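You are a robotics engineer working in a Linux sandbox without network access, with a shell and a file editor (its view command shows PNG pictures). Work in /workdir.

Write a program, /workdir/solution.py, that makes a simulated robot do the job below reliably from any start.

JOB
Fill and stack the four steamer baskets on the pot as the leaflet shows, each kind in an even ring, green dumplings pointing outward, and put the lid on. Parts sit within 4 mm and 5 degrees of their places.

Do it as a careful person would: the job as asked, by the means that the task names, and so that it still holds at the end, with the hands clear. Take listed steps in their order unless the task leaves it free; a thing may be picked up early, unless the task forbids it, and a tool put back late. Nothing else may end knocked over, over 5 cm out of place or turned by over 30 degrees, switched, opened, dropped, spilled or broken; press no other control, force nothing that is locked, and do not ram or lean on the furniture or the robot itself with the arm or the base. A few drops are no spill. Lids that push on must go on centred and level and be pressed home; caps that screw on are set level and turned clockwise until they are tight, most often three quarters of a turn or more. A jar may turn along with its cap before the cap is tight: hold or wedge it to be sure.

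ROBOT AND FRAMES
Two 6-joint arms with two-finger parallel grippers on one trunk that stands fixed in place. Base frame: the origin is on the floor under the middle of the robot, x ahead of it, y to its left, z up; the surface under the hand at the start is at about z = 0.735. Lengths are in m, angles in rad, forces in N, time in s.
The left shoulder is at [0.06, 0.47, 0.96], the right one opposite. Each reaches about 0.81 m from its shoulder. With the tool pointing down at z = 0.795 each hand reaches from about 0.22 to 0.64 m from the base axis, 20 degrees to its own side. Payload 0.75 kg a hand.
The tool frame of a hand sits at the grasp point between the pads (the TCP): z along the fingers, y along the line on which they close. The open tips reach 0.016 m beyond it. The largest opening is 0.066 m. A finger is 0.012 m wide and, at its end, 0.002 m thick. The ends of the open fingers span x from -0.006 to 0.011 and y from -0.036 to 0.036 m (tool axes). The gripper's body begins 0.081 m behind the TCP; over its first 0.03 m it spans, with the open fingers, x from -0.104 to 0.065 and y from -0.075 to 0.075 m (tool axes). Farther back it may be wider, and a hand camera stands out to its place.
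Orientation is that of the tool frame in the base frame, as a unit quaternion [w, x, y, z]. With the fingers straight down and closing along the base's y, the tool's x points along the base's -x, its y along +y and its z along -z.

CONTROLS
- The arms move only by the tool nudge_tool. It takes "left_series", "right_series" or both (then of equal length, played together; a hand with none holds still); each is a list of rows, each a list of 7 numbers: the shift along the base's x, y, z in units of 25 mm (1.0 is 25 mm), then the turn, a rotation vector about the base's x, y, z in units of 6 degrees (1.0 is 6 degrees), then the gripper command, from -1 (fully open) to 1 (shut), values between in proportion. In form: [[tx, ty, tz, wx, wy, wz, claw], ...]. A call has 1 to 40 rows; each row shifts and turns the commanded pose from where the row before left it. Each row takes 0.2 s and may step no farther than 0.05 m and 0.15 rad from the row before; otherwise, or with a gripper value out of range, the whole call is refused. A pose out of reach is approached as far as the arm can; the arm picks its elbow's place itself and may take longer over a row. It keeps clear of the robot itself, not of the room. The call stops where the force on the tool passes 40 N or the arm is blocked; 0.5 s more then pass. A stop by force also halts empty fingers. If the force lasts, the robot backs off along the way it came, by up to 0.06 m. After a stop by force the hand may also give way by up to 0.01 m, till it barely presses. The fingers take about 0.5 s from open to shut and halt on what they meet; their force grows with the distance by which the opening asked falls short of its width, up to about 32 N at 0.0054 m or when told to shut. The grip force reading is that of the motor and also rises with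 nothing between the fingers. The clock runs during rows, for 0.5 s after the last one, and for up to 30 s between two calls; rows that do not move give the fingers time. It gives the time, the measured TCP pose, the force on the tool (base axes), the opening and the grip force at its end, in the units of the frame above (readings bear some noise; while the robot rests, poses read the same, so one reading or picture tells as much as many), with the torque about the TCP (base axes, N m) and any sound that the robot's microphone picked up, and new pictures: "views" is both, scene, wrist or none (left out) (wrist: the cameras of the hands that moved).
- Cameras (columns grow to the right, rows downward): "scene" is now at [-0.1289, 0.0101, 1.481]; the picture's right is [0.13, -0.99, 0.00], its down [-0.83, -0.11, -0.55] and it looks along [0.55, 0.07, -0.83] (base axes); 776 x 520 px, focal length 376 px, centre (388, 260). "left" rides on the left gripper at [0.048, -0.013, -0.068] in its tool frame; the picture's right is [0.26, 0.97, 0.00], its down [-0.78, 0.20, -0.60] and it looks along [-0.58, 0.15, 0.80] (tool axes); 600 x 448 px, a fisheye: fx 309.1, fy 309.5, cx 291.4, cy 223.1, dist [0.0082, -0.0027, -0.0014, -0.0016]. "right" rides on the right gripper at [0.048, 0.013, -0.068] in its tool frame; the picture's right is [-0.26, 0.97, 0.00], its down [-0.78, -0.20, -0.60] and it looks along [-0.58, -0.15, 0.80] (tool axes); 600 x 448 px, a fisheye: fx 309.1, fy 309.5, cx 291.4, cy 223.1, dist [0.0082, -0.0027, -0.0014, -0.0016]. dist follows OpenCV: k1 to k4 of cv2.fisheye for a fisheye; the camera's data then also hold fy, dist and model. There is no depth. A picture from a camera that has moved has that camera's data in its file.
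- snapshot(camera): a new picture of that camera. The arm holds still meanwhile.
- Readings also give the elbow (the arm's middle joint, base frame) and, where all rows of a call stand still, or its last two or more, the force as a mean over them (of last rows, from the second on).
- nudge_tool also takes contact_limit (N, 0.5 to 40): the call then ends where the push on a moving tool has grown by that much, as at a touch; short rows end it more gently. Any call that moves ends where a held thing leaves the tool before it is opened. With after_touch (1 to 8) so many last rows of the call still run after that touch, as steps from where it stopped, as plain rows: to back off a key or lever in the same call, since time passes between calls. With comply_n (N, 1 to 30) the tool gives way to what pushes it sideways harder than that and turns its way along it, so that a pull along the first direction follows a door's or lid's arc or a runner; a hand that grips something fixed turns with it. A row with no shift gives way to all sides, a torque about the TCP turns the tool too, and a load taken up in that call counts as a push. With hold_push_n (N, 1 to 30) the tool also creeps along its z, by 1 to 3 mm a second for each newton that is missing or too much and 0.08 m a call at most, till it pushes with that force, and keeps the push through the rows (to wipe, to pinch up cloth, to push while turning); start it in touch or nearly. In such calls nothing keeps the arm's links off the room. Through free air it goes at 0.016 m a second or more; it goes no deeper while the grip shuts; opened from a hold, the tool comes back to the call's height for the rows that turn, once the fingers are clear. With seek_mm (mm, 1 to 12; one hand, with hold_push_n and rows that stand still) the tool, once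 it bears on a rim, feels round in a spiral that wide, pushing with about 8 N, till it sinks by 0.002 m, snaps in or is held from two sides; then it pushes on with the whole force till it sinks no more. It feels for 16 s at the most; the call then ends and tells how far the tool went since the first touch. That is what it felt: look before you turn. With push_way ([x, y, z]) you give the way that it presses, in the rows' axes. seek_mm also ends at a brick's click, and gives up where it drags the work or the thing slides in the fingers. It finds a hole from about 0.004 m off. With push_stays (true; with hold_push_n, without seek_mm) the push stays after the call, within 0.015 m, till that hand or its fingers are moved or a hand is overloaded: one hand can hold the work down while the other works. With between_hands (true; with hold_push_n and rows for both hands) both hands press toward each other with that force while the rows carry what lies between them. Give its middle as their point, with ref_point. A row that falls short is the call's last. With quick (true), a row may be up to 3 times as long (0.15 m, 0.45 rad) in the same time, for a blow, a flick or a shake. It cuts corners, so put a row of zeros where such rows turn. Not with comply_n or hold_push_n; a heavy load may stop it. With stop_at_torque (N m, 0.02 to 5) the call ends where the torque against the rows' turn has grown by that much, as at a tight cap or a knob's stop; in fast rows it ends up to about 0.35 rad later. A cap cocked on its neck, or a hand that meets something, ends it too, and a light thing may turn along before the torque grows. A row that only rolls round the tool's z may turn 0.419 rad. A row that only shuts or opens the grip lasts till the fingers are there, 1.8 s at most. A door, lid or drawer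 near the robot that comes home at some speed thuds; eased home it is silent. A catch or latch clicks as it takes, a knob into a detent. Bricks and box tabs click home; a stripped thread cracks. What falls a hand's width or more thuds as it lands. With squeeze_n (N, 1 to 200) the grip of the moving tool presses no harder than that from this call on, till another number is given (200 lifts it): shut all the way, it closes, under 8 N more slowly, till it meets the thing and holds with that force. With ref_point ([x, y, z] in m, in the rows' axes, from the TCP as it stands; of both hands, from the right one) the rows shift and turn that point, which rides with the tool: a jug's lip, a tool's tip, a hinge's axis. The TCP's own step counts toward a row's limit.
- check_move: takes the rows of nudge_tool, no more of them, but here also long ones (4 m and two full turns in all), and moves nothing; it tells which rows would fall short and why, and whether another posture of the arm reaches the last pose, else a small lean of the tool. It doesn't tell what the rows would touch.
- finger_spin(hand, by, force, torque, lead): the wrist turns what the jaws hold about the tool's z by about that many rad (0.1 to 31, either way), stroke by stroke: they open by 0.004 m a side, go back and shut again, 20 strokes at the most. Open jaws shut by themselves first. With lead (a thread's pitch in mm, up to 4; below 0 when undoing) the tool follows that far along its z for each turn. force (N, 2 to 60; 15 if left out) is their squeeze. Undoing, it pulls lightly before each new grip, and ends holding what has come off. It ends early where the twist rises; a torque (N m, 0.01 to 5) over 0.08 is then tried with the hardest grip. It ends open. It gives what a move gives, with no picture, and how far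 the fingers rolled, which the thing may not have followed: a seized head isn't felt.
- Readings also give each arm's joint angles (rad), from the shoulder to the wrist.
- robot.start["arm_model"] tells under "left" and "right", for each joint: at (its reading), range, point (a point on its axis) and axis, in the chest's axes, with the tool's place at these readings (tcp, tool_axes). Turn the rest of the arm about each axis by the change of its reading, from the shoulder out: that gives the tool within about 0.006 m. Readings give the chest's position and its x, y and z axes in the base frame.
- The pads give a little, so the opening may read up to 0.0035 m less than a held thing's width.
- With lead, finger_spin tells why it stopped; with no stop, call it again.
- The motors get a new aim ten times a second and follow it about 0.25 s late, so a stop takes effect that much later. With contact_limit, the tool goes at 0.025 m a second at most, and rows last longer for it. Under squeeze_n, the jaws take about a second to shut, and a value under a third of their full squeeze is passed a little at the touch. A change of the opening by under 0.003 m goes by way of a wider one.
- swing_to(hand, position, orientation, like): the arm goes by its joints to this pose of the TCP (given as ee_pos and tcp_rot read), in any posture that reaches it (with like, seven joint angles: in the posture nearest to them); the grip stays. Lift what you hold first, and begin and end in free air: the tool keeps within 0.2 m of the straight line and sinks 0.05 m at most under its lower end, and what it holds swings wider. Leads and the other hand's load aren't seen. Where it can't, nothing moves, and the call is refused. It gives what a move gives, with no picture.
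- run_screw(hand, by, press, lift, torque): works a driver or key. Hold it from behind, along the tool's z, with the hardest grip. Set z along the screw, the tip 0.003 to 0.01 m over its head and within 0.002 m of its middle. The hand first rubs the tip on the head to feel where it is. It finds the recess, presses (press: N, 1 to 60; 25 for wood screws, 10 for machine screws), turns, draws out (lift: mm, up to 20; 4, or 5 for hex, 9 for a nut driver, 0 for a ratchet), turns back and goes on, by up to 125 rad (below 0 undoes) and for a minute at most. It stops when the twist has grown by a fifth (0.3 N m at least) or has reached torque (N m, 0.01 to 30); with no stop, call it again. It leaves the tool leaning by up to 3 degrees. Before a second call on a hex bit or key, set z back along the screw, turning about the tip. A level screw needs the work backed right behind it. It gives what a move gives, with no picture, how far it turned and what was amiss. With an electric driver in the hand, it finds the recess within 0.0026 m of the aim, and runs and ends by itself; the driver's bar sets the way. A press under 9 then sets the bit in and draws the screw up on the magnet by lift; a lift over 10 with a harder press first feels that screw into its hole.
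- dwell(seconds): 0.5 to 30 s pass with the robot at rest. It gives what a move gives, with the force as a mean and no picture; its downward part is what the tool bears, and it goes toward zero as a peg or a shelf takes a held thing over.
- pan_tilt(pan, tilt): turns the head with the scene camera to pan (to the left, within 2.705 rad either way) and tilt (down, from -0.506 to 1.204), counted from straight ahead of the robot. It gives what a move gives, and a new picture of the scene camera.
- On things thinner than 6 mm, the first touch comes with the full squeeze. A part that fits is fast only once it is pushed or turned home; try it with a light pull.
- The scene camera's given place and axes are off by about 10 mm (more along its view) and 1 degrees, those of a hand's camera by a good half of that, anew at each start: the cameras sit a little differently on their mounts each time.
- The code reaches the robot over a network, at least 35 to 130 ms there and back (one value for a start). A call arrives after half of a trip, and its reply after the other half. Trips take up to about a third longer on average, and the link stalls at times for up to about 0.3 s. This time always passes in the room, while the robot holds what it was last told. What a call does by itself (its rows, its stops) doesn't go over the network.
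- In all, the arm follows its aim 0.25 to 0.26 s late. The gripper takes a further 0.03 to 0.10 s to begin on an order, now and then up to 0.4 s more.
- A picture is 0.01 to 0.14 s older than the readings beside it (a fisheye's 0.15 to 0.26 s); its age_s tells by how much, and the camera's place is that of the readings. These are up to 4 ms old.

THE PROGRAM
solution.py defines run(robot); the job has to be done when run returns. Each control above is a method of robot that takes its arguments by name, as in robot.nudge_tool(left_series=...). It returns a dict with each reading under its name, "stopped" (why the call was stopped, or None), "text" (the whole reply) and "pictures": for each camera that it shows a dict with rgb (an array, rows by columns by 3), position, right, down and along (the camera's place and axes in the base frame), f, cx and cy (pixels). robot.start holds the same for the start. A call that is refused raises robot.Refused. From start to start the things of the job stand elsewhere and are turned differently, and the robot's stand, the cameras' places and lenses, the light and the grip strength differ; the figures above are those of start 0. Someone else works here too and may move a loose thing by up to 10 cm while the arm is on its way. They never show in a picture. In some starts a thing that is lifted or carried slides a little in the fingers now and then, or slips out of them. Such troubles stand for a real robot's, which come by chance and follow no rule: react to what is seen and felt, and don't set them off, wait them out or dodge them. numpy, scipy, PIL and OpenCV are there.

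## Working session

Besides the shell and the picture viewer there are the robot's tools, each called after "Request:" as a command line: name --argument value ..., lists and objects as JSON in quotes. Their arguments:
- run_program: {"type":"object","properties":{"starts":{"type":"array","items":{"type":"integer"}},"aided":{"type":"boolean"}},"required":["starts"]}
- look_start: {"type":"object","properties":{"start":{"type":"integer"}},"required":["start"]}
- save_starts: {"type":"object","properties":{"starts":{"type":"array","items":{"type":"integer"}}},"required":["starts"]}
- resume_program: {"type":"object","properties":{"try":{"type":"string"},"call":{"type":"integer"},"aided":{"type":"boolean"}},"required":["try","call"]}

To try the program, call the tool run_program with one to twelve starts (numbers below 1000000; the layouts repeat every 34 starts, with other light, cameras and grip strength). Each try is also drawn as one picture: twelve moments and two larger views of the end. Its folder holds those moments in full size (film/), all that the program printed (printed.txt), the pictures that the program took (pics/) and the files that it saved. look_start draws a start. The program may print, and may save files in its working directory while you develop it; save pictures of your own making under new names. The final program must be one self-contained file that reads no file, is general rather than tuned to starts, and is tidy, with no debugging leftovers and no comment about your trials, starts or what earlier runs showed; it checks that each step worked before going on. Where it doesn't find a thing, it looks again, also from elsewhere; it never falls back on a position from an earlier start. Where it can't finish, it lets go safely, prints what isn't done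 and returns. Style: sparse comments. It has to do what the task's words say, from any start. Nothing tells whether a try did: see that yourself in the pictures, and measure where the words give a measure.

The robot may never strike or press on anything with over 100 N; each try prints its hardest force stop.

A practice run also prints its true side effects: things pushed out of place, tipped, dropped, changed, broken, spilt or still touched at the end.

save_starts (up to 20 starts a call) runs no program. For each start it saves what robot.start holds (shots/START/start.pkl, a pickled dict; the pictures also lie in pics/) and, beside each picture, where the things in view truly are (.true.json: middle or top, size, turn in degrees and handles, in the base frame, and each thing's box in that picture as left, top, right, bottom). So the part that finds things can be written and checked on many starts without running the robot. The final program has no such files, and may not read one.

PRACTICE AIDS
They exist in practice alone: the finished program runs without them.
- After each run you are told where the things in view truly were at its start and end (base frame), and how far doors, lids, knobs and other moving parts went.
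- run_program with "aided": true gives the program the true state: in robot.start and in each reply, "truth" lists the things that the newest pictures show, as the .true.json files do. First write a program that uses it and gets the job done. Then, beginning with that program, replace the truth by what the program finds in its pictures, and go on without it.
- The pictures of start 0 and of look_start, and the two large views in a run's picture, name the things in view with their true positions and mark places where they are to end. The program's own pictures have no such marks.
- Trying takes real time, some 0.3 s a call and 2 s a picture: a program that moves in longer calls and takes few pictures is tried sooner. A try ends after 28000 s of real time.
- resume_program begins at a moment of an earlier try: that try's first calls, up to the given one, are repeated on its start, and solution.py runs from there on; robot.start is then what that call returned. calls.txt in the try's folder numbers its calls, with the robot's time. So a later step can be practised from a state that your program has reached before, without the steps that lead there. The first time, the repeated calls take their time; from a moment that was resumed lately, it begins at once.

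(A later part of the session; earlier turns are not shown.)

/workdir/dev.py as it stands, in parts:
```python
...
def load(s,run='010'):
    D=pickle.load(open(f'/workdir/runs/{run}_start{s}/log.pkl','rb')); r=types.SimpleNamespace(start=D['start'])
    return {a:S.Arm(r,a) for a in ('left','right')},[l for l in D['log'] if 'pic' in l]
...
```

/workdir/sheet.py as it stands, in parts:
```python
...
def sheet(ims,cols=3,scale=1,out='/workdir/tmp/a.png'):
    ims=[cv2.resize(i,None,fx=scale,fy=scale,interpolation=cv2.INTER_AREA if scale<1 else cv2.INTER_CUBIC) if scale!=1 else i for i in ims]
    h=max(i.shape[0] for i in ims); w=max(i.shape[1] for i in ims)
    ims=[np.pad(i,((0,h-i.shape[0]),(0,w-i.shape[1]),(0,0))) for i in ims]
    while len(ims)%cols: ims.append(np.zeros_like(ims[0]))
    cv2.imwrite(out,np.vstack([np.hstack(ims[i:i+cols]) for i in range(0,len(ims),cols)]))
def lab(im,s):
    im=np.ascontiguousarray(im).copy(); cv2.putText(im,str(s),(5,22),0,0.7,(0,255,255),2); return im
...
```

View /workdir/tmp/a.png

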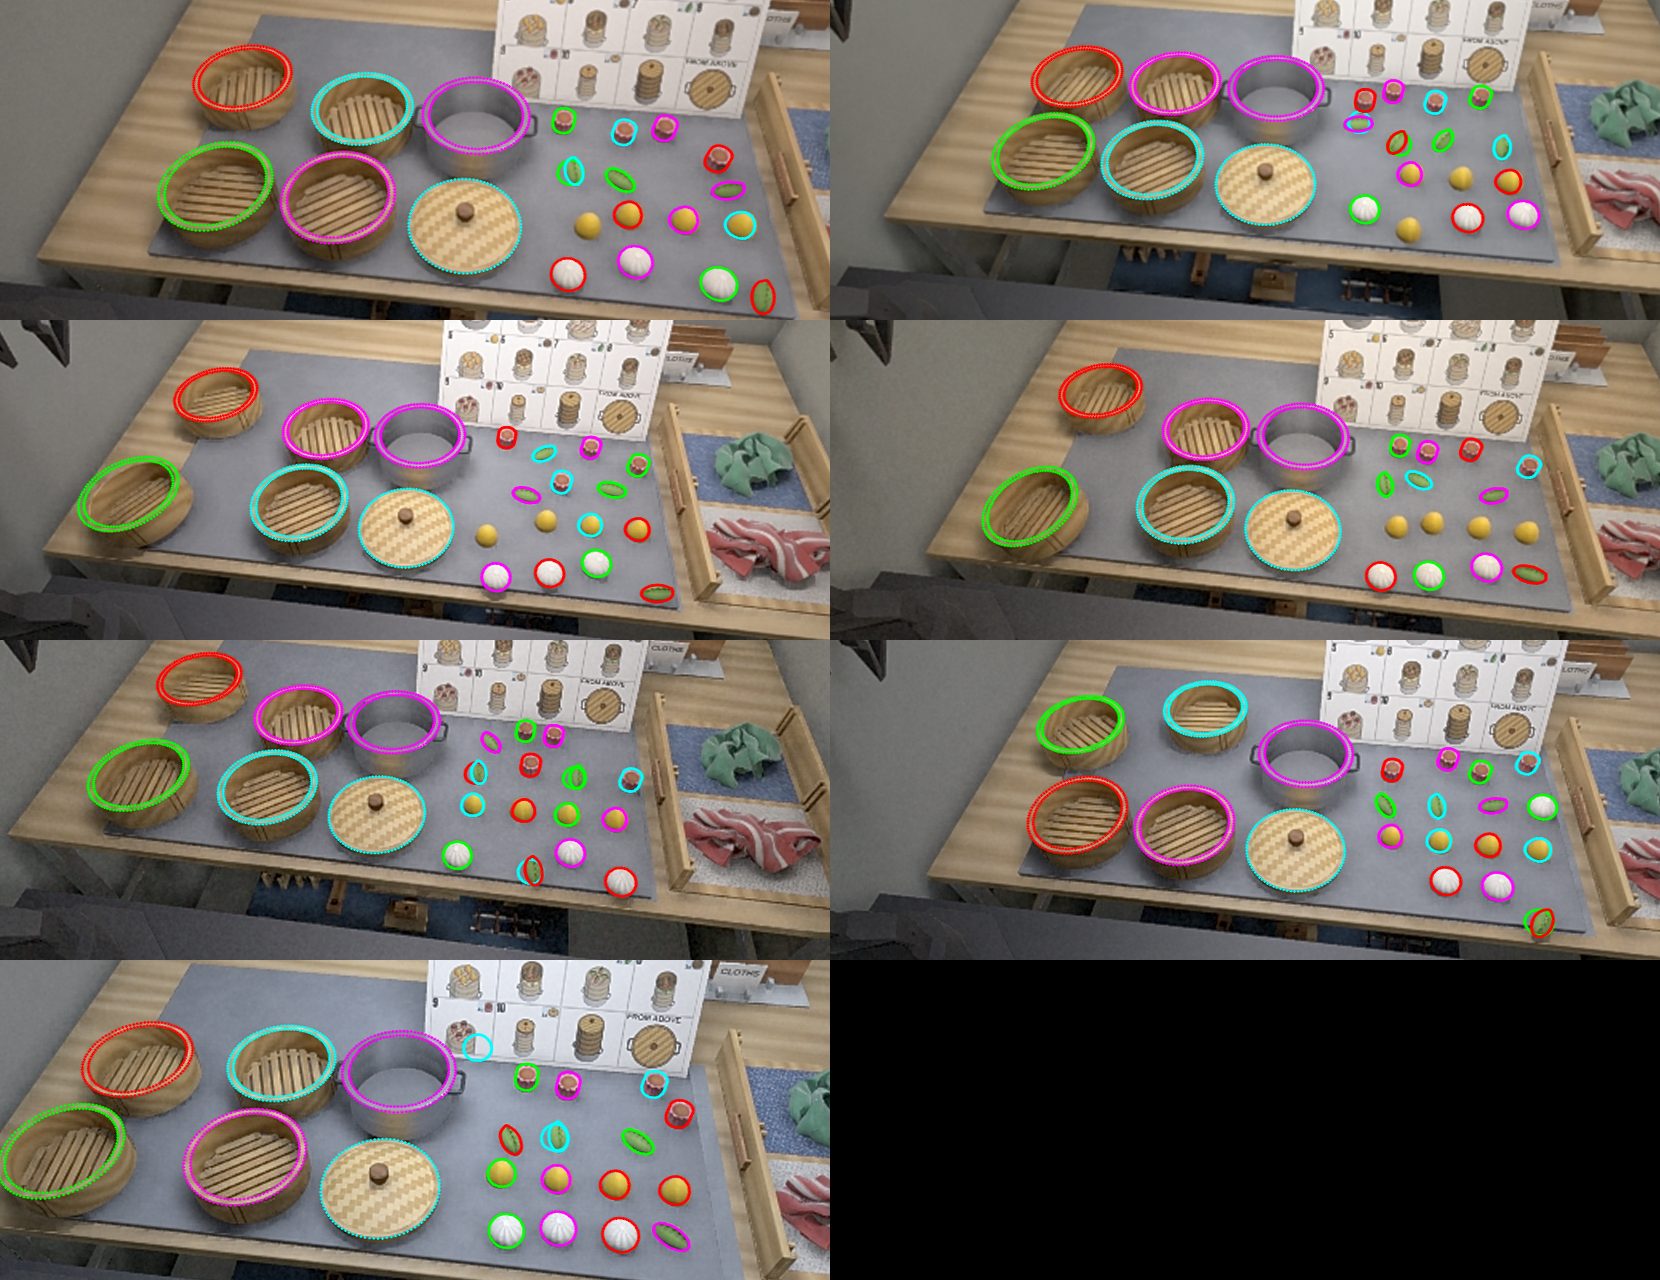

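```bash
cd /workdir; ls; wc -l src/*; cat src/a_geom.py
```

```text
an1.py
an2.py
an3.py
an4.py
an5.py
an6.py
an7.py
an8.py
an9.py
base0.py
dev.py
eng.py
f2.py
fake.py
fing.py
geo.py
kin.py
pics
runs
s1.py
sheet.py
shots
solution.py
src
start0
tmp
tr.py
walk.py
walk2.py
walk3.py
walk4.py
   60 src/a_geom.py
  383 src/b_vision.py
  143 src/c_arm.py
   21 src/t_survey.py
  607 total
"""Fills and stacks four steamer baskets on their pot and puts the lid on."""
from dataclasses import dataclass, field

import cv2
import numpy as np
from scipy.optimize import least_squares
from scipy.spatial.transform import Rotation

UP = np.array([0.0, 0.0, 1.0])
MAT = 0.747
OPEN = 0.066


class Trouble(Exception):
    pass


# ---------------------------------------------------------------- geometry

def turn(vector):
    return cv2.Rodrigues(np.array(vector, float))[0]


def rotvec(matrix):
    return Rotation.from_matrix(matrix).as_rotvec()


def wrap(angle, period=2 * np.pi):
    return (angle + period / 2) % period - period / 2


def unit(v):
    return v / (np.linalg.norm(v, axis=-1, keepdims=True) + 1e-12)


def way(angle):
    return np.stack([np.cos(angle), np.sin(angle), np.zeros_like(angle)], -1)


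def bearing(v):
    return np.arctan2(v[1], v[0])


def apart(a, b):
    return np.hypot(a[0] - b[0], a[1] - b[1])


def at_height(p, z):
    return np.array([p[0], p[1], z])


def compass(count):
    return way(np.arange(count) * 2 * np.pi / count)


def facing(yaw, lean=0.0):
    """Fingers down and the camera looking along yaw; lean swings the tips that way."""
    return turn(yaw * UP) @ turn([0, -lean, 0]) @ np.diag([-1.0, 1.0, -1.0])
```

```bash
cd /workdir; cat src/b_vision.py
```

```text
# ---------------------------------------------------------------- shapes

def lathe(profile):
    """Points on a round body, from (radius, height) pairs in mm."""
    return np.vstack([r * compass(36) + z * UP for r, z in profile]) / 1000


def dumpling_points():
    body = lathe([(6.5, 0), (10.5, 3), (12.8, 7), (13.5, 11), (12.6, 15), (10, 19), (6, 22)]) * [1.85, 1, 1]
    crest = [(x, y, z) for x, z in ((0, 27.5), (8, 26.8), (15, 24.5), (21, 20.5)) for y in (-1.5, 1.5)]
    crest = np.array(crest) / 1000
    return np.vstack([body, crest, crest * [-1, 1, 1]])


@dataclass
class Food:
    count: int
    ring: float  # radius of the ring in the leaflet
    points: np.ndarray
    colours: list  # weights on log RGB that are high on this kind and low around it


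FOOD = {
    "bun": Food(3, 0.0390, lathe([(16, 0), (21, 3), (22.8, 8), (22.8, 13), (21, 19), (17, 25), (11, 30), (4, 33)]),
                [(0.8, 0.4, -0.2), (-0.6, 0, 1)]),
    "cone": Food(4, 0.0418, lathe([(16, 0), (18.8, 3), (19.5, 7), (18.7, 13), (16, 20), (12, 26), (7, 31), (2, 34)]),
                 [(-0.8, 1.2, -0.4)]),
    "dumpling": Food(4, 0.0397, dumpling_points(), [(-1, 1.25, -0.25)]),
    "purse": Food(4, 0.0418, lathe([(12, 0), (15.5, 3), (17, 8), (17, 14), (16, 22), (16.5, 29), (8, 32)]),
                  [(0.8, -1.4, 0.6)]),
}
LIGHT = [(1 / 3, 1 / 3, 1 / 3)]
BAMBOO = [(1.0, 0.35, -0.35)]
# circles as (radius, height over the top edge, +1 if the lighter side is within)
CIRCLES = {
    "basket": [(0.0802, 0, 1), (0.0717, 0, -1)],
    "pot": [(0.082, 0, 1), (0.072, 0, -1)],
    "lid": [(0.080, 0, 1)],
}
KNOB_TOP = 0.028
HEIGHT = {"basket": 0.055, "pot": 0.075, "lid": 0.02}

# corners of a finger in the tool frame, y counted outward from half the opening
FINGER_TIP = np.array([(7.5, 0, 16), (7.5, 1, 16), (-2.2, 0, 16), (19, 23.2, -38.5), (-26.6, 6.2, -56)]) / 1000
FINGER_PARTS = [
    np.vstack([FINGER_TIP, np.array([(17, 5, -38), (-15, 22, -40)]) / 1000]),
    np.array([(x, y, z) for x, z in ((18, -38), (25, -44), (28, -52), (24, -64), (24, -75), (-21, -75), (-20, -56))
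              for y in (4.5, 26.5)]) / 1000,
]


@dataclass(eq=False)
class Thing:
    """p is the middle of the foot for food and of the top edge for a vessel."""
    kind: str
    p: np.ndarray
    R: np.ndarray = field(default_factory=lambda: np.eye(3))

    @property
    def yaw(self):
        return bearing(self.R[:, 0])

    @property
    def tilt(self):
        return np.arccos(np.clip(self.R[2, 2], -1, 1))

    @property
    def colours(self):
        return FOOD[self.kind].colours if self.kind in FOOD else LIGHT if self.kind == "pot" else BAMBOO

    def outline(self, eye):
        """Points, tangents and outward directions of the edges seen from eye."""
        if self.kind in CIRCLES:
            out = compass(90) @ self.R.T
            rings = [(self.p + r * out + z * self.R[:, 2], np.cross(self.R[:, 2], out), sign * out)
                     for r, z, sign in CIRCLES[self.kind]]
            return [np.vstack(part) for part in zip(*rings)]
        points = FOOD[self.kind].points @ self.R.T + self.p
        middle = points.mean(0)
        ray = unit(middle - eye)
        across = unit(np.cross(ray, [0.3, 0.5, 0.8]))
        flat = (points - eye) @ np.array([across, np.cross(ray, across), ray]).T
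        flat = 1000 * flat[:, :2] / flat[:, 2:]
        hull = cv2.convexHull(flat.astype(np.float32), returnPoints=False)[:, 0]
        hull = np.r_[hull, hull[0]]
        length = np.r_[0, np.cumsum(np.linalg.norm(np.diff(flat[hull], axis=0), axis=1))]
        stations = np.arange(64) * length[-1] / 64
        edge = np.stack([np.interp(stations, length, axis) for axis in points[hull].T], 1)
        return edge, unit(np.roll(edge, 1, 0) - np.roll(edge, -1, 0)), unit(edge - middle)


# ---------------------------------------------------------------- pictures

def camera_axes(picture):
    return Rotation.from_matrix(np.array([picture["right"], picture["down"], picture["along"]]).T).as_matrix()


def sample(image, uv):
    flat = uv.reshape(-1, uv.shape[-2], 2).astype(np.float32)
    values = cv2.remap(image, flat, None, cv2.INTER_LINEAR, borderMode=cv2.BORDER_REPLICATE)
    return values.reshape(uv.shape[:-1] + image.shape[2:])


class View:
    def __init__(self, picture, pose=None):
        self.rgb = picture["rgb"]
        self.eye, self.axes = pose or (np.array(picture["position"]), camera_axes(picture))
        self.focal = np.array([picture["f"], picture.get("fy", picture["f"])])
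        self.centre = np.array([picture["cx"], picture["cy"]])
        self.fisheye = picture.get("dist")
        self.log = np.log(cv2.GaussianBlur(self.rgb.astype(np.float32), (0, 0), 0.8) + 10)
        self.hidden = np.ones(self.rgb.shape[:2], np.float32)
        self.hidden[3:-3, 3:-3] = 0
        if self.fisheye is not None:
            v, u = np.indices(self.hidden.shape)
            self.hidden[np.hypot(u - self.centre[0], v - self.centre[1]) > 1.05 * self.focal[0]] = 1

    def project(self, points):
        q = (points - self.eye) @ self.axes
        if self.fisheye is None:
            return self.centre + self.focal * q[..., :2] / np.maximum(q[..., 2:], 1e-3)
        angle = np.arctan2(np.hypot(q[..., 0], q[..., 1]), q[..., 2])
        angle = angle * np.polyval(np.r_[self.fisheye[::-1], 1], np.minimum(angle ** 2, 2))
        return self.centre + self.focal * unit(q[..., :2]) * angle[..., None]

    def hide(self, corners, margin=3):
        """Marks the picture of a convex body as hidden."""
        share = np.linspace(0, 1, 7)[:, None, None, None]
        pixels = self.project((corners[:, None] * share + corners * (1 - share)).reshape(-1, 3))
        hull = cv2.convexHull(np.clip(pixels, -2000, 2000).round().astype(np.int32))
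        cv2.fillConvexPoly(self.hidden, hull, 1)
        cv2.polylines(self.hidden, [hull], True, 1, 2 * margin)

    def sees(self, points):
        return sample(self.hidden, self.project(points)) < 0.1

    def normals(self, points, tangents, outward):
        """Pixels of an outline, its normals there, and how a shift of each point moves it along them."""
        uv = self.project(points)
        slope = np.stack([self.project(points + step) - uv for step in 1e-5 * np.eye(3)], -1) / 1e-5
        normal = unit(np.einsum("nij,nj->ni", slope, tangents))[:, ::-1] * [1, -1]
        gain = np.einsum("ni,nij->nj", normal, slope)
        sign = np.sign((gain * outward).sum(1))[:, None]
        return uv, normal * sign, gain * sign

    def edges(self, uv, normal, colours, reach):
        """Offset in pixels and weight of the best edge along each normal."""
        steps = np.arange(-reach - 1, reach + 1.1, 0.5)
        line = uv[:, None] + normal[:, None] * steps[:, None]
        profile = sample(self.log, line) @ np.array(colours).T
        fall = (profile[:, :-2] - profile[:, 2:]).max(2)
        steps, rows = steps[1:-1], np.arange(len(uv))
        peak = (fall >= np.roll(fall, 1, 1)) & (fall >= np.roll(fall, -1, 1))
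        merit = (np.minimum(fall, 0.15) + 0.2 * fall) * np.exp(-0.5 * (steps / reach) ** 2) * peak
        best = merit[:, 1:-1].argmax(1) + 1
        a, b, c = (fall[rows, best + k] for k in (-1, 0, 1))
        offset = steps[best] + 0.25 * np.clip((a - c) / np.minimum(a - 2 * b + c, -1e-6), -1, 1)
        visible = sample(self.hidden, np.stack([uv, uv + normal * offset[:, None]], 1)).max(1) < 0.1
        return offset, np.clip((b - 0.01) / 0.05, 0, 1) * peak[rows, best] * visible, visible

    def contrast(self, things, shifts, gap):
        """How well the outline of each thing meets edges after each shift."""
        log = cv2.GaussianBlur(self.log, (0, 0), gap * 0.7)
        scores = []
        for thing in things:
            points, tangents, outward = (part[::2] for part in thing.outline(self.eye))
            normal = self.normals(points, tangents, outward)[1] * gap
            uv = self.project(points + shifts[:, None])
            fall = ((sample(log, uv - normal) - sample(log, uv + normal)) @ np.array(thing.colours).T).max(2)
            seen = 1 - sample(self.hidden, uv)
            scores.append((np.tanh(fall / 0.2) * seen).sum(1) / np.maximum(seen.sum(1), 0.6 * len(points)))
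        return np.array(scores)


@dataclass
class Fit:
    thing: Thing
    quality: float  # share of the visible outline that lies on an edge
    seen: float  # visible share of the outline
    spread: np.ndarray  # covariance of the shift and the turn

    @property
    def good(self):
        return self.quality > 0.55 and self.seen > 0.3


def refine(views, guess, freedom, reaches=(8, 5, 3, 2, 2)):
    """Fits a thing's outline to the edges in the views; freedom is the spread of its shift and turn."""
    freedom = np.diag(freedom) if np.ndim(freedom) == 1 else freedom
    x = np.zeros(freedom.shape[1])
    thing = guess
    for reach in reaches:
        parts = []
        for view in views:
            points, tangents, outward = thing.outline(view.eye)
            uv, normal, gain = view.normals(points, tangents, outward)
            parts.append((np.c_[gain, np.cross(points - thing.p, gain)] @ freedom,
                          *view.edges(uv, normal, thing.colours, reach)))
        J, offset, strength, visible = (np.concatenate(part) for part in zip(*parts))
        step = np.zeros(len(x))
        for scale in (1, 0.7, 0.5, 0.5, 0.5):
            weight = 0.5 * strength / (1 + ((offset - J @ step) / (scale * reach)) ** 2) ** 2
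            H = (J.T * weight) @ J + np.eye(len(x))
            step = np.linalg.solve(H, (J.T * weight) @ offset - x)
        x = x + step
        change = freedom @ x
        thing = Thing(guess.kind, guess.p + change[:3], turn(change[3:]) @ guess.R)
    hits = (strength * (np.abs(offset - J @ step) < 1.3)).sum()
    return Fit(thing, hits / max(visible.sum(), 1), visible.sum() * len(views) / len(visible),
               freedom @ np.linalg.inv(H) @ freedom.T)


def resting(kind, height=0.001, tilt=0.0):
    return np.array([0.03, 0.03, height, tilt, tilt, 0.5 * (kind == "dumpling")])


def search(view, guess, radius, freedom):
    """Finds a thing within radius of the guess, at about its height."""
    scale = view.focal[0] / np.linalg.norm(guess.p - view.eye)
    pitch = max(0.002, 2.0 / scale, radius / 25)
    ticks = np.arange(-radius, radius + pitch / 2, pitch)
    shifts = np.array([(x, y, 0) for x in ticks for y in ticks if np.hypot(x, y) <= radius])
    yaws = np.arange(8) * np.pi / 8 if guess.kind == "dumpling" else [0]
    turned = [Thing(guess.kind, guess.p, turn(yaw * UP) @ guess.R) for yaw in yaws]
    scores = view.contrast(turned, shifts, np.clip(0.8 * pitch * scale, 1.5, 4))
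    scores -= 0.1 * np.linalg.norm(shifts, axis=1) / radius
    fits = []
    for _ in range(3):
        k, best = np.unravel_index(scores.argmax(), scores.shape)
        fits.append(refine([view], Thing(guess.kind, guess.p + shifts[best], turned[k].R), freedom))
        if fits[-1].quality > 0.8 and fits[-1].good:
            break
        scores[:, np.linalg.norm(shifts - shifts[best], axis=1) < 3 * pitch] = -1
    return max(fits, key=lambda fit: fit.quality * min(fit.seen, 0.6))


def finger(corners, side, width):
    return (corners + [0, width / 2, 0]) * [1, side, 1]


def finger_edges(width):
    inner, outer, back, knee, root = FINGER_TIP
    points, tangents, outward = [], [], []
    for side in (-1, 1):
        for a, b, shares, out in ((outer, knee, np.linspace(0.04, 0.7, 20), (1, 0.5, 0.5)),
                                  (inner, back, np.linspace(0.25, 0.75, 6), (0, -1, 1)),
                                  (back, root, np.linspace(0.04, 0.6, 20), (-1, -1, 0.3))):
            points.append(finger(a + (b - a) * shares[:, None], side, width))
            tangents.append(np.tile(unit(b - a) * [1, side, 1], (len(shares), 1)))
            outward.append(np.tile(np.array(out) * [1, side, 1], (len(shares), 1)))
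    return np.vstack(points), np.vstack(tangents), np.vstack(outward)


def locate_eye(pictures, eye, axes, width):
    """Where a hand's camera sits in the tool frame, from the dark fingers that are the same in all pictures."""
    brightest = np.max([picture["rgb"] for picture in pictures], 0)
    view = View(dict(pictures[0], rgb=brightest), (eye, axes))
    points, tangents, outward = finger_edges(width)
    normal = view.normals(points, tangents, outward)[1]
    light = cv2.GaussianBlur(view.log.mean(2), (0, 0), 2)
    ticks = np.arange(-0.022, 0.0221, 0.002)
    shifts = np.stack(np.meshgrid(ticks, ticks, ticks), -1).reshape(-1, 3)
    uv = view.project(points - shifts[:, None])
    score = np.tanh(2 * (sample(light, uv + 5 * normal) - sample(light, uv - 5 * normal))).sum(1)
    view.eye = eye + shifts[score.argmax()]
    twist, stiffness = np.zeros(3), 150
    for reach in (8, 6, 4, 2, 2):
        uv, normal, gain = view.normals(points, tangents, outward)
        offset, weight, _ = view.edges(uv, normal, -np.array(LIGHT), reach)
        root = np.sqrt(weight / (1 + (offset / reach * 2) ** 2))
        J = -np.c_[gain, np.cross(points - view.eye, gain)] * root[:, None]
        step = np.linalg.lstsq(np.vstack([J, stiffness * np.eye(6)[3:]]), np.r_[offset * root, -stiffness * twist],
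                               rcond=None)[0]
        twist += step[3:]
        view.eye, view.axes = view.eye + step[:3], turn(twist) @ axes
    return view.eye, view.axes, np.mean(weight * (np.abs(offset) < 1.5))


# ---------------------------------------------------------------- finding things

CELL = 0.0025
GRID = np.stack(np.meshgrid(np.arange(0.15, 0.85, CELL), np.arange(-0.6, 0.8, CELL), [0.0], indexing="ij"), -1)[:, :, 0]
WARMTH = np.array([1, 0, -1.0])


def from_above(view, z):
    uv = view.project(GRID + z * UP)
    return sample(view.log, uv), 1 - sample(view.hidden, uv)


def ring_scores(view, kind, z):
    """For each cell, how well a level vessel with its top edge at z fits there."""
    log, seen = from_above(view, z)
    image = (log @ np.array(Thing(kind, UP).colours[0])).astype(np.float32)
    slope = np.stack(np.gradient(image), -1)
    slope *= (seen / np.sqrt((slope ** 2).sum(2) + 0.03 ** 2))[..., None]
    offsets = np.stack(np.indices((81, 81)), -1) * CELL - 40 * CELL
    radius = np.linalg.norm(offsets, axis=2)
    band = sum(sign * np.exp(-0.5 * ((radius - r) / 0.0018) ** 2) for r, _, sign in CIRCLES[kind])
    kernel = -unit(offsets) * (band / np.abs(band).sum())[..., None]
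    return sum(cv2.filter2D(slope[..., k], -1, kernel[..., k], borderType=cv2.BORDER_CONSTANT) for k in (0, 1))


def disc_colour(view, centre, inner, outer):
    points = centre + np.linspace(inner, outer, 6)[:, None, None] * compass(24)
    return np.median(sample(view.log, view.project(points)).reshape(-1, 3), 0)


def has_knob(view, lid):
    knob = disc_colour(view, lid.p + KNOB_TOP * UP, 0, 0.005)
    return (disc_colour(view, lid.p, 0.03, 0.07) - knob)[1] > 0.45


def find_vessels(view, kind, count, z=None):
    """The best fitting vessels of a kind, the best first."""
    z = MAT + HEIGHT[kind] if z is None else z
    scores, found = ring_scores(view, kind, z), []
    for _ in range(count + 8):
        cell = np.unravel_index(scores.argmax(), scores.shape)
        if scores[cell] < 0.15:
            break
        guess = Thing(kind, GRID[cell] + z * UP)
        scores[np.linalg.norm(GRID - GRID[cell], axis=2) < 0.04] = 0
        fit = refine([view], guess, resting(kind, 0.008, 0.04), (3, 2, 2))
        wooden = disc_colour(view, fit.thing.p, 0.02, 0.065) @ WARMTH > 0.4
        if wooden != (kind == "pot") and has_knob(view, fit.thing) == (kind == "lid") and fit.seen > 0.5:
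            found.append(fit)
    kept = []
    for fit in sorted(found, key=lambda fit: -fit.quality):
        if fit.quality > 0.5 and all(apart(fit.thing.p, other.p) > 0.14 for other in kept):
            kept.append(fit.thing)
    return kept[:count]


@dataclass
class Field:
    """The part of the mat on which the food lies, between the box at its right and the leaflet at its back."""
    front: float
    back: float
    right: float

    def holds(self, p):
        return self.front - 0.04 < p[0] < self.back and p[1] > self.right - 0.025


def find_field(view, lid, pot):
    log = from_above(view, MAT)[0]
    x, y = GRID[:, 0, 0], GRID[0, :, 1]
    rows, columns = (x > lid.p[0] - 0.04) & (x < pot.p[0]), (y < lid.p[1] - 0.1) & (y > lid.p[1] - 0.3)
    off = log - np.median(log[rows][:, columns].reshape(-1, 3), 0)
    mat = (np.abs(off.mean(2)) < 0.42) & (np.abs(off - off.mean(2, keepdims=True)).max(2) < 0.1)

    def edge(share, ticks):
        outside = np.convolve(share < 0.25, np.ones(3), "valid") == 3
        return ticks[outside.argmax() if outside.any() else -1]

    near, beside = x < x[rows].mean(), y < y[columns].mean()
    along, across = mat[:, columns].mean(1), mat[rows].mean(0)
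    return Field(edge(along[near][::-1], x[near][::-1]), edge(along[~near], x[~near]),
                 edge(across[beside][::-1], y[beside][::-1]))


def find_food(view, kind, z, allowed, ground=None):
    """The pieces of a kind that stand at height z, the best fitting first."""
    log, seen = from_above(view, z + 0.016)
    off = log - (np.median(log[allowed & (seen > 0.5)], 0) if ground is None else ground)
    if kind == "bun":
        level = np.minimum(off.min(2), 0.75 - 2 * np.ptp(off, axis=2) + 0.3)
    else:
        level = off @ np.array(FOOD[kind].colours[0])
    level = cv2.GaussianBlur((level * seen).astype(np.float32), (0, 0), 0.006 / CELL) * allowed
    fits = []
    for _ in range(FOOD[kind].count + 5):
        cell = np.unravel_index(level.argmax(), level.shape)
        if level[cell] < 0.16:
            break
        level[np.linalg.norm(GRID - GRID[cell], axis=2) < 0.03] = 0
        fit = search(view, Thing(kind, GRID[cell] + z * UP), 0.012, resting(kind, 0.004))
        if fit.good and all(apart(fit.thing.p, other.thing.p) > 0.02 for other in fits):
            fits.append(fit)
    return sorted(fits, key=lambda fit: -fit.quality)
```

```bash
cd /workdir; cat src/c_arm.py src/t_survey.py dev.py; cat sheet.py tr.py
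```

```text
# ---------------------------------------------------------------- arms

JOINTS = [0, 1, 3, 4, 5, 6]
PLAY = np.array([0.0022, 0.012, 0.008, 0.002, 0.003, 0.003])  # friction dead band of each joint
SAG = np.array([0, -0.012, -0.010, 0, 0, 0])
WRIST_REACH = 0.586


class Arm:
    """Poses are those of the real fingers: the readings corrected by self.errors."""

    def __init__(self, robot, side):
        self.robot, self.side = robot, side
        start = robot.start
        model = start["arm_model"][side]
        chest, axes = np.array(start["chest position"]), np.array(start["chest axes"])
        self.zero = np.array(model["at"])[JOINTS]
        self.limits = np.array(model["range"])[JOINTS]
        self.axes = unit(np.array(model["axis"])[JOINTS] @ axes)
        self.pivots = np.array(model["point"])[JOINTS] @ axes + chest
        self.tcp = np.array(model["tcp"]) @ axes + chest
        self.tool = Rotation.from_matrix((np.array(model["tool_axes"]) @ axes).T).as_matrix()
        self.shoulder = self.pivots[1]
        self.errors = np.zeros(15)  # joint offsets, shift of the base, shift of the tool, turn of the camera
        self.slack = np.zeros(6)
        self.claw = -1.0
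        self.read(start)
        picture = start["pictures"][side]
        p, R = self.chain(self.q)[:2]
        self.eye = R.T @ (picture["position"] - p)
        self.eye_axes = R.T @ camera_axes(picture)

    def chain(self, q):
        R, t, axes, pivots = np.eye(3), np.zeros(3), [], []
        for axis, pivot, angle in zip(self.axes, self.pivots, q - self.zero):
            axes.append(R @ axis)
            pivots.append(R @ pivot + t)
            step = turn(axis * angle)
            t = t + R @ (pivot - step @ pivot)
            R = R @ step
        p = R @ self.tcp + t
        axes, pivots = np.array(axes), np.array(pivots)
        return p, R @ self.tool, np.vstack([np.cross(axes, p - pivots).T, axes.T]), pivots

    def hand(self, q, errors=None):
        errors = self.errors if errors is None else errors
        p, R, J, pivots = self.chain(q + errors[:6])
        return p + errors[6:9] + R @ errors[9:12], R, J, pivots

    def camera(self, q, errors=None):
        errors = self.errors if errors is None else errors
        p, R = self.hand(q, errors)[:2]
        return p + R @ self.eye, R @ turn(errors[12:]) @ self.eye_axes

    def read(self, reply):
        q = np.array(reply[self.side + "_joint angles"])[JOINTS]
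        p, _, J, _ = self.chain(q)
        J = J[:3]
        self.q = q + J.T @ np.linalg.solve(J @ J.T + 0.01 * np.eye(3), reply[self.side + "_ee_pos"] - p)
        self.p, self.R = self.hand(self.q)[:2]
        self.width = reply[self.side + "_gripper_width"]
        self.force = np.array(reply[self.side + "_force"])

    def joints(self, p, R):
        """The joint readings that give this pose, or None if it is out of reach."""
        wrist = p - 0.2 * R[:, 2] - self.shoulder - self.errors[6:9]
        if not 0.17 < np.linalg.norm(wrist) < WRIST_REACH:
            return None
        heading = bearing(wrist)
        elbow = 2 * np.arccos(np.linalg.norm(wrist) / 0.606)
        rise = np.arcsin(unit(wrist)[2])
        roll = wrap(bearing(R[:, 1]) - np.pi / 2 - heading)
        q = np.array([heading, 1.37 - rise - elbow / 2, elbow, 0, 1.57 + rise - elbow / 2, roll])
        q[[0, 5]] *= np.sign(self.axes[[0, 5], 2])
        for _ in range(20):
            here, axes, J, _ = self.hand(q)
            miss = np.r_[p - here, rotvec(R @ axes.T)]
            if np.abs(miss).max() < 2e-5:
                inside = (q > self.limits[:, 0] + 0.06) & (q < self.limits[:, 1] - 0.06)
                return q if inside.all() else None
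            step = np.linalg.solve(J.T @ J + 1e-6 * np.eye(6), J.T @ miss)
            q = q + step * min(1, 0.4 / np.abs(step).max())
        return None

    def play(self, rows, **options):
        for first in range(0, len(rows), 40):
            series = [[float(x) for x in row] + [self.claw] for row in rows[first:first + 40]]
            reply = self.robot.nudge_tool(**{self.side + "_series": series}, **options)
            self.read(reply)
            if reply["stopped"]:
                break
        return reply

    def follow(self, aims, pace, **options):
        """Leads the commanded pose along straight lines through these joint angles."""
        path = [q + SAG for q in [self.q + self.slack] + aims]
        p, R = self.chain(path[0])[:2]
        rows = []
        for a, b in zip(path, path[1:]):
            begin, end = p, self.chain(b)[0]
            swing = max(np.abs(b - a)[3:].max(), abs((b - a)[5] - (b - a)[0])) * 1.15
            count = int(np.ceil(max(np.linalg.norm(end - begin) / pace, swing / 0.14, 0.01)))
            shares = np.linspace(0, 1, count + 1)[1:]
            if count > 2:
                shares = np.cumsum([0.35] + [1] * count + [0.35]) / (count + 0.7)
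            for share in shares:
                next_p, next_R = begin + (end - begin) * share, self.chain(a + (b - a) * share)[1]
                spin = rotvec(next_R @ R.T)
                parts = int(np.linalg.norm(spin) / 0.149) + 1
                rows += [np.r_[(next_p - p) / 0.025, spin / np.radians(6)] / parts] * parts
                p, R = next_p, next_R
        return self.play(rows + [np.zeros(6)], **options)

    def move(self, *poses, pace=0.035, within=None, **options):
        """Goes through the poses; with within (m) it trims the last one. False if the arm was stopped."""
        aims = [self.joints(p, R) for p, R in poses]
        if any(q is None for q in aims):
            raise Trouble(f"a pose is out of the {self.side} arm's reach")
        goal, (p, R) = aims[-1], poses[-1]
        for _ in range(4 if within else 1):
            before = self.q
            step = goal - (aims[-2] if len(aims) > 1 else before)
            if np.abs(step).max() > 0.1:
                last = self.hand(goal - step)[0]
                shift = self.hand(goal)[2] @ step
                step = np.linalg.solve(self.hand(goal)[2], np.r_[p - last, shift[3:]])
            slack = np.where(np.abs(step) > 0.001, PLAY * np.sign(step), self.slack)
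            stopped = self.follow(aims[:-1] + [goal + slack], pace, **options)["stopped"]
            if stopped:
                self.slack = np.zeros(6)
                return False
            slid = (np.abs(self.q - before) > 0.003) & (np.abs(step) > 0.003)
            self.slack = np.where(slid, slack, np.clip(goal + slack - self.q, -PLAY, PLAY))
            aims = [goal]
            if within and np.linalg.norm(p - self.p) < within and np.linalg.norm(rotvec(R @ self.R.T)) < 10 * within:
                break
        return True

    def set_fingers(self, width, **options):
        self.claw = float(np.clip(1 - 2 * width / OPEN, -1, 1))
        self.play([np.zeros(6)] * 2, **options)


import pickle
def camera_axes(picture):
    return Rotation.from_matrix(np.array([picture["right"], picture["down"], picture["along"]]).T).as_matrix()
def run(robot):
    L,R=Arm(robot,'left'),Arm(robot,'right'); log=[]
    def snap(a,tag,cam=None):
        o=robot.snapshot(camera=cam or a.side); log.append(dict(tag=tag,side=cam or a.side,q=a.q,width=a.width,pic=o['pictures'][cam or a.side],truth=o.get('truth')))
    def mv(a,p,Rm,**k):
        ok=a.move((np.array(p),Rm),**k); log.append(dict(tag='move',side=a.side,err=a.p-p,rerr=rotvec(Rm@a.R.T),ok=ok))
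    mv(L,[0.33,0.56,1.1],facing(0)); mv(R,[0.33,-0.48,1.1],facing(0))
    o=robot.pan_tilt(pan=0.12,tilt=0.92); log.append(dict(tag='scene',side='scene',pic=o['pictures']['scene'],truth=o.get('truth')))
    for a,c,zs in ((L,np.array([0.46,0.35,0]),(0.95,1.04)),(R,np.array([0.43,-0.24,0]),(0.89,0.96))):
        h=bearing(c-a.shoulder)
        for k,y in enumerate((-2.3,-1.15,0,1.15,2.3)):
            mv(a,c-0.075*way(h+y)+UP*zs[k%2],facing(h+y)); snap(a,'cal')
        if a is L:
            mv(a,[0.36,0.17,0.95],facing(-0.7)); snap(a,'pot'); mv(L,[0.33,0.5,1.05],facing(0))
        else:
            mv(a,[0.46,-0.2,0.88],facing(0.4)); snap(a,'far')
    pickle.dump(dict(log=log,start=robot.start),open('log.pkl','wb'))
    print('stops',sum(not l.get('ok',True) for l in log),'err',np.round(np.sqrt(np.mean([l['err']**2 for l in log if 'err' in l],0))*1000,1),np.round(np.sqrt(np.mean([l['rerr']**2 for l in log if 'err' in l],0))*57,2))
import pickle,sys,types,glob,time
import numpy as np, cv2
from sheet import sheet,lab
np.set_printoptions(precision=4, suppress=True, linewidth=200)
_src=''.join(open(f).read() for f in sorted(glob.glob('/workdir/src/[a-s]_*.py')))
S=types.ModuleType('S'); sys.modules['S']=S; exec(compile(_src,'S','exec'),S.__dict__)
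globals().update({k:v for k,v in S.__dict__.items() if not k.startswith('__')})
STARTS=(0,4,9,16,20,24,27)
def load(s,run='010'):
    D=pickle.load(open(f'/workdir/runs/{run}_start{s}/log.pkl','rb')); r=types.SimpleNamespace(start=D['start'])
    return {a:S.Arm(r,a) for a in ('left','right')},[l for l in D['log'] if 'pic' in l]
def show(v,things=(),scale=1,pts=(),mask=True,gamma=0.7):
    im=(255*(v.rgb[:,:,::-1]/255.)**gamma).astype(np.uint8)
    if mask: im[v.hidden>0.5,0]=120
    im=cv2.resize(im,None,fx=scale,fy=scale,interpolation=cv2.INTER_CUBIC)
    for i,P in enumerate([v.project(t.outline(v.eye)[0]) for t in things]+list(pts)):
        c=[(255,0,255),(255,255,0),(0,0,255),(0,255,0)][i%4]
        for p in P:
            if np.all(np.abs(p)<3000): cv2.circle(im,(int(round(((p[0]+.5)*scale-.5)*4)),int(round(((p[1]+.5)*scale-.5)*4))),3,c,-1,cv2.LINE_AA,2)
    return im
import sys,pickle,cv2,numpy as np
def sheet(ims,cols=3,scale=1,out='/workdir/tmp/a.png'):
    ims=[cv2.resize(i,None,fx=scale,fy=scale,interpolation=cv2.INTER_AREA if scale<1 else cv2.INTER_CUBIC) if scale!=1 else i for i in ims]
    h=max(i.shape[0] for i in ims); w=max(i.shape[1] for i in ims)
    ims=[np.pad(i,((0,h-i.shape[0]),(0,w-i.shape[1]),(0,0))) for i in ims]
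    while len(ims)%cols: ims.append(np.zeros_like(ims[0]))
    cv2.imwrite(out,np.vstack([np.hstack(ims[i:i+cols]) for i in range(0,len(ims),cols)]))
def lab(im,s):
    im=np.ascontiguousarray(im).copy(); cv2.putText(im,str(s),(5,22),0,0.7,(0,255,255),2); return im
if __name__=='__main__':
    import glob
    d=glob.glob(f'/workdir/runs/{sys.argv[1]}*')[0]
    L=pickle.load(open(d+'/log.pkl','rb')); ims=[]
    for a in sys.argv[3:]:
        for c,p in L[int(a)]['pictures'].items(): ims.append(lab(p['rgb'][:,:,::-1],a+c[0]))
    sheet(ims,3,float(sys.argv[2]))
import json,glob
def truth(i):
    out=[]
    for f in glob.glob(f'/workdir/shots/{i}/pics/*.true.json'):
        T=json.load(open(f)); T=T['things'] if isinstance(T,dict) and 'things' in T else T
        for t in T:
            if not any(u['name']==t['name'] and u.get('centre')==t.get('centre') for u in out): out.append(t)
    return out
```

```bash
cd /workdir; cat > v1.py <<'E'
from dev import *
s=int(sys.argv[1])
arms,L=load(s)
sheet([lab(l['pic']['rgb'][:,:,::-1],l['tag']+l['side'][0]) for l in L],4,0.75)
print([ (t['name'],t.get('centre') or t.get('top')) for t in L[0]['truth']][:3]); print(L[1]['truth'][:2])
E
python3 v1.py 0; cat s1.py f2.py fake.py
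```

```text
[('steamer pot', [0.542, 0.025, 0.784]), ('bamboo steamer basket', [0.378, 0.387, 0.774]), ('frozen white bun', [0.31, -0.122, 0.763])]
[{'name': 'steamer pot', 'centre': [0.542, 0.025, 0.784], 'size': [0.199, 0.164, 0.075], 'yaw': -90.0, 'tilt': 0, 'foot_top_z': [0.747, 0.822]}, {'name': 'bamboo steamer basket', 'centre': [0.378, 0.387, 0.774], 'size': [0.16, 0.16, 0.055], 'yaw': -90.0, 'tilt': 0, 'foot_top_z': [0.747, 0.802]}]
from dev import *
ims=[]
for s in STARTS:
    A,P=load(s); v=View(P[0]['pic']); t0=time.time()
    B=find_vessels(v,'basket',4); pot=find_vessels(v,'pot',1); lid=find_vessels(v,'lid',1)
    print(s,len(B),len(pot),len(lid),end=' '); T=B+pot+lid
    if pot and lid:
        F=find_field(v,lid[0],pot[0]); print('field %.3f %.3f %.3f'%(F.front-pot[0].p[0],F.back-pot[0].p[0],F.right-pot[0].p[1]),end=' ')
        al=(GRID[...,0]>F.front-0.03)&(GRID[...,0]<F.back+0.005)&(GRID[...,1]>F.right-0.02)&(GRID[...,1]<pot[0].p[1]-0.05)
        for k in FOOD:
            f=find_food(v,k,MAT,al); print(k,[round(x.quality,2) for x in f],end=' '); T+=[x.thing for x in f]
    print(round(time.time()-t0,1)); im=show(v,T,1.6,mask=False); c=v.project(np.array([0.5,0.1,0.76]))*1.6
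    ims.append(im[max(0,int(c[1])-150):int(c[1])+170,max(0,int(c[0])-430):int(c[0])+400])
sheet(ims,2)
from dev import *
data=[]
for s in STARTS:
    A,P=load(s)
    for a in A:
        pics=[l['pic'] for l in P if l['side']==a]; data.append((s,a,A[a],pics))
for it in range(7):
    rows=[];ims=[]
    for s,a,arm,pics in data:
        e,ax,q=locate_eye(pics,arm.eye,arm.eye_axes,0.066)
        v=View(dict(pics[0],rgb=np.max([p['rgb'] for p in pics],0)),(e,ax))
        pt,t,o=finger_edges(0.066); uv,n,g=v.normals(pt,t,o); off,w,_=v.edges(uv,n,-np.array(LIGHT),3)
        J=[]
        for idx in ((0,1),(1,1),(2,0),(2,1),(3,0),(3,1),(4,0),(4,1)):
            S.FINGER_TIP[idx]+=1e-4; J.append(((finger_edges(0.066)[0]-pt)*g).sum(1)/1e-4); S.FINGER_TIP[idx]-=1e-4
        J=np.array(J).T; G=np.c_[g,np.cross(pt-e,g)]; G=np.vstack([G*w[:,None],np.c_[np.zeros((3,3)),np.eye(3)*60]]); J=np.vstack([J*w[:,None],np.zeros((3,8))]); r=np.r_[off*w,0,0,0]
        Pm=np.eye(len(G))-G@np.linalg.pinv(G); rows.append((Pm@J,Pm@r))
        if it==6:
            print(s,a,((e-arm.eye)*1000).round(1),np.degrees(rotvec(ax@arm.eye_axes.T)).round(2),round(q,2),np.sqrt((w*off**2).mean()).round(2))
            for side in (-1,1):
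                for part in FINGER_PARTS: v.hide(finger(part,side,0.066))
            if s in (0,20): ims.append(show(v,[],1.3,[uv]))
    J=np.vstack([r[0] for r in rows]+[np.eye(8)*500]); d=np.linalg.lstsq(J,np.r_[np.concatenate([r[1] for r in rows]),np.zeros(8)],rcond=None)[0]
    for idx,x in zip(((0,1),(1,1),(2,0),(2,1),(3,0),(3,1),(4,0),(4,1)),d): S.FINGER_TIP[idx]+=x
print((S.FINGER_TIP*1000).round(1).tolist()); sheet(ims,2)
import sys,os; sys.path.insert(0,'/workdir')
from geo import start
from kin import *
import solution as S
class F:
    def __init__(s,i):
        s.start=start(i); s.o=dict(s.start); s.ch={a:Chain(s.start,a) for a in ('left','right')}; s.t=0
        s.q={a:np.array(s.start[a+'_joint angles'])[J6] for a in s.ch}
    def nudge_tool(s,**k):
        for a in s.ch:
            rows=k.get(a+'_series')
            if not rows: continue
            assert len(rows)<=40
            p,R,_=s.ch[a].fk(s.q[a])
            for r in np.array(rows):
                assert np.linalg.norm(r[:3])*.025<=.05 and np.linalg.norm(r[3:6])*np.radians(6)<=.15
                p=p+r[:3]*.025; R=rv(r[3:6]*np.radians(6))@R; s.q[a]=s.ch[a].ik(p,R,s.q[a]); assert np.abs(s.q[a]).max()<3.05; s.t+=.2
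            s.o[a+'_joint angles']=np.insert(s.q[a],2,0); s.o[a+'_ee_pos']=p
        s.t+=.5
        return dict(s.o,stopped=None)
    def snapshot(s,**k): return s.o
    pan_tilt=snapshot
os.chdir('tmp'); f=F(0); S.run(f); print(f.t)
```

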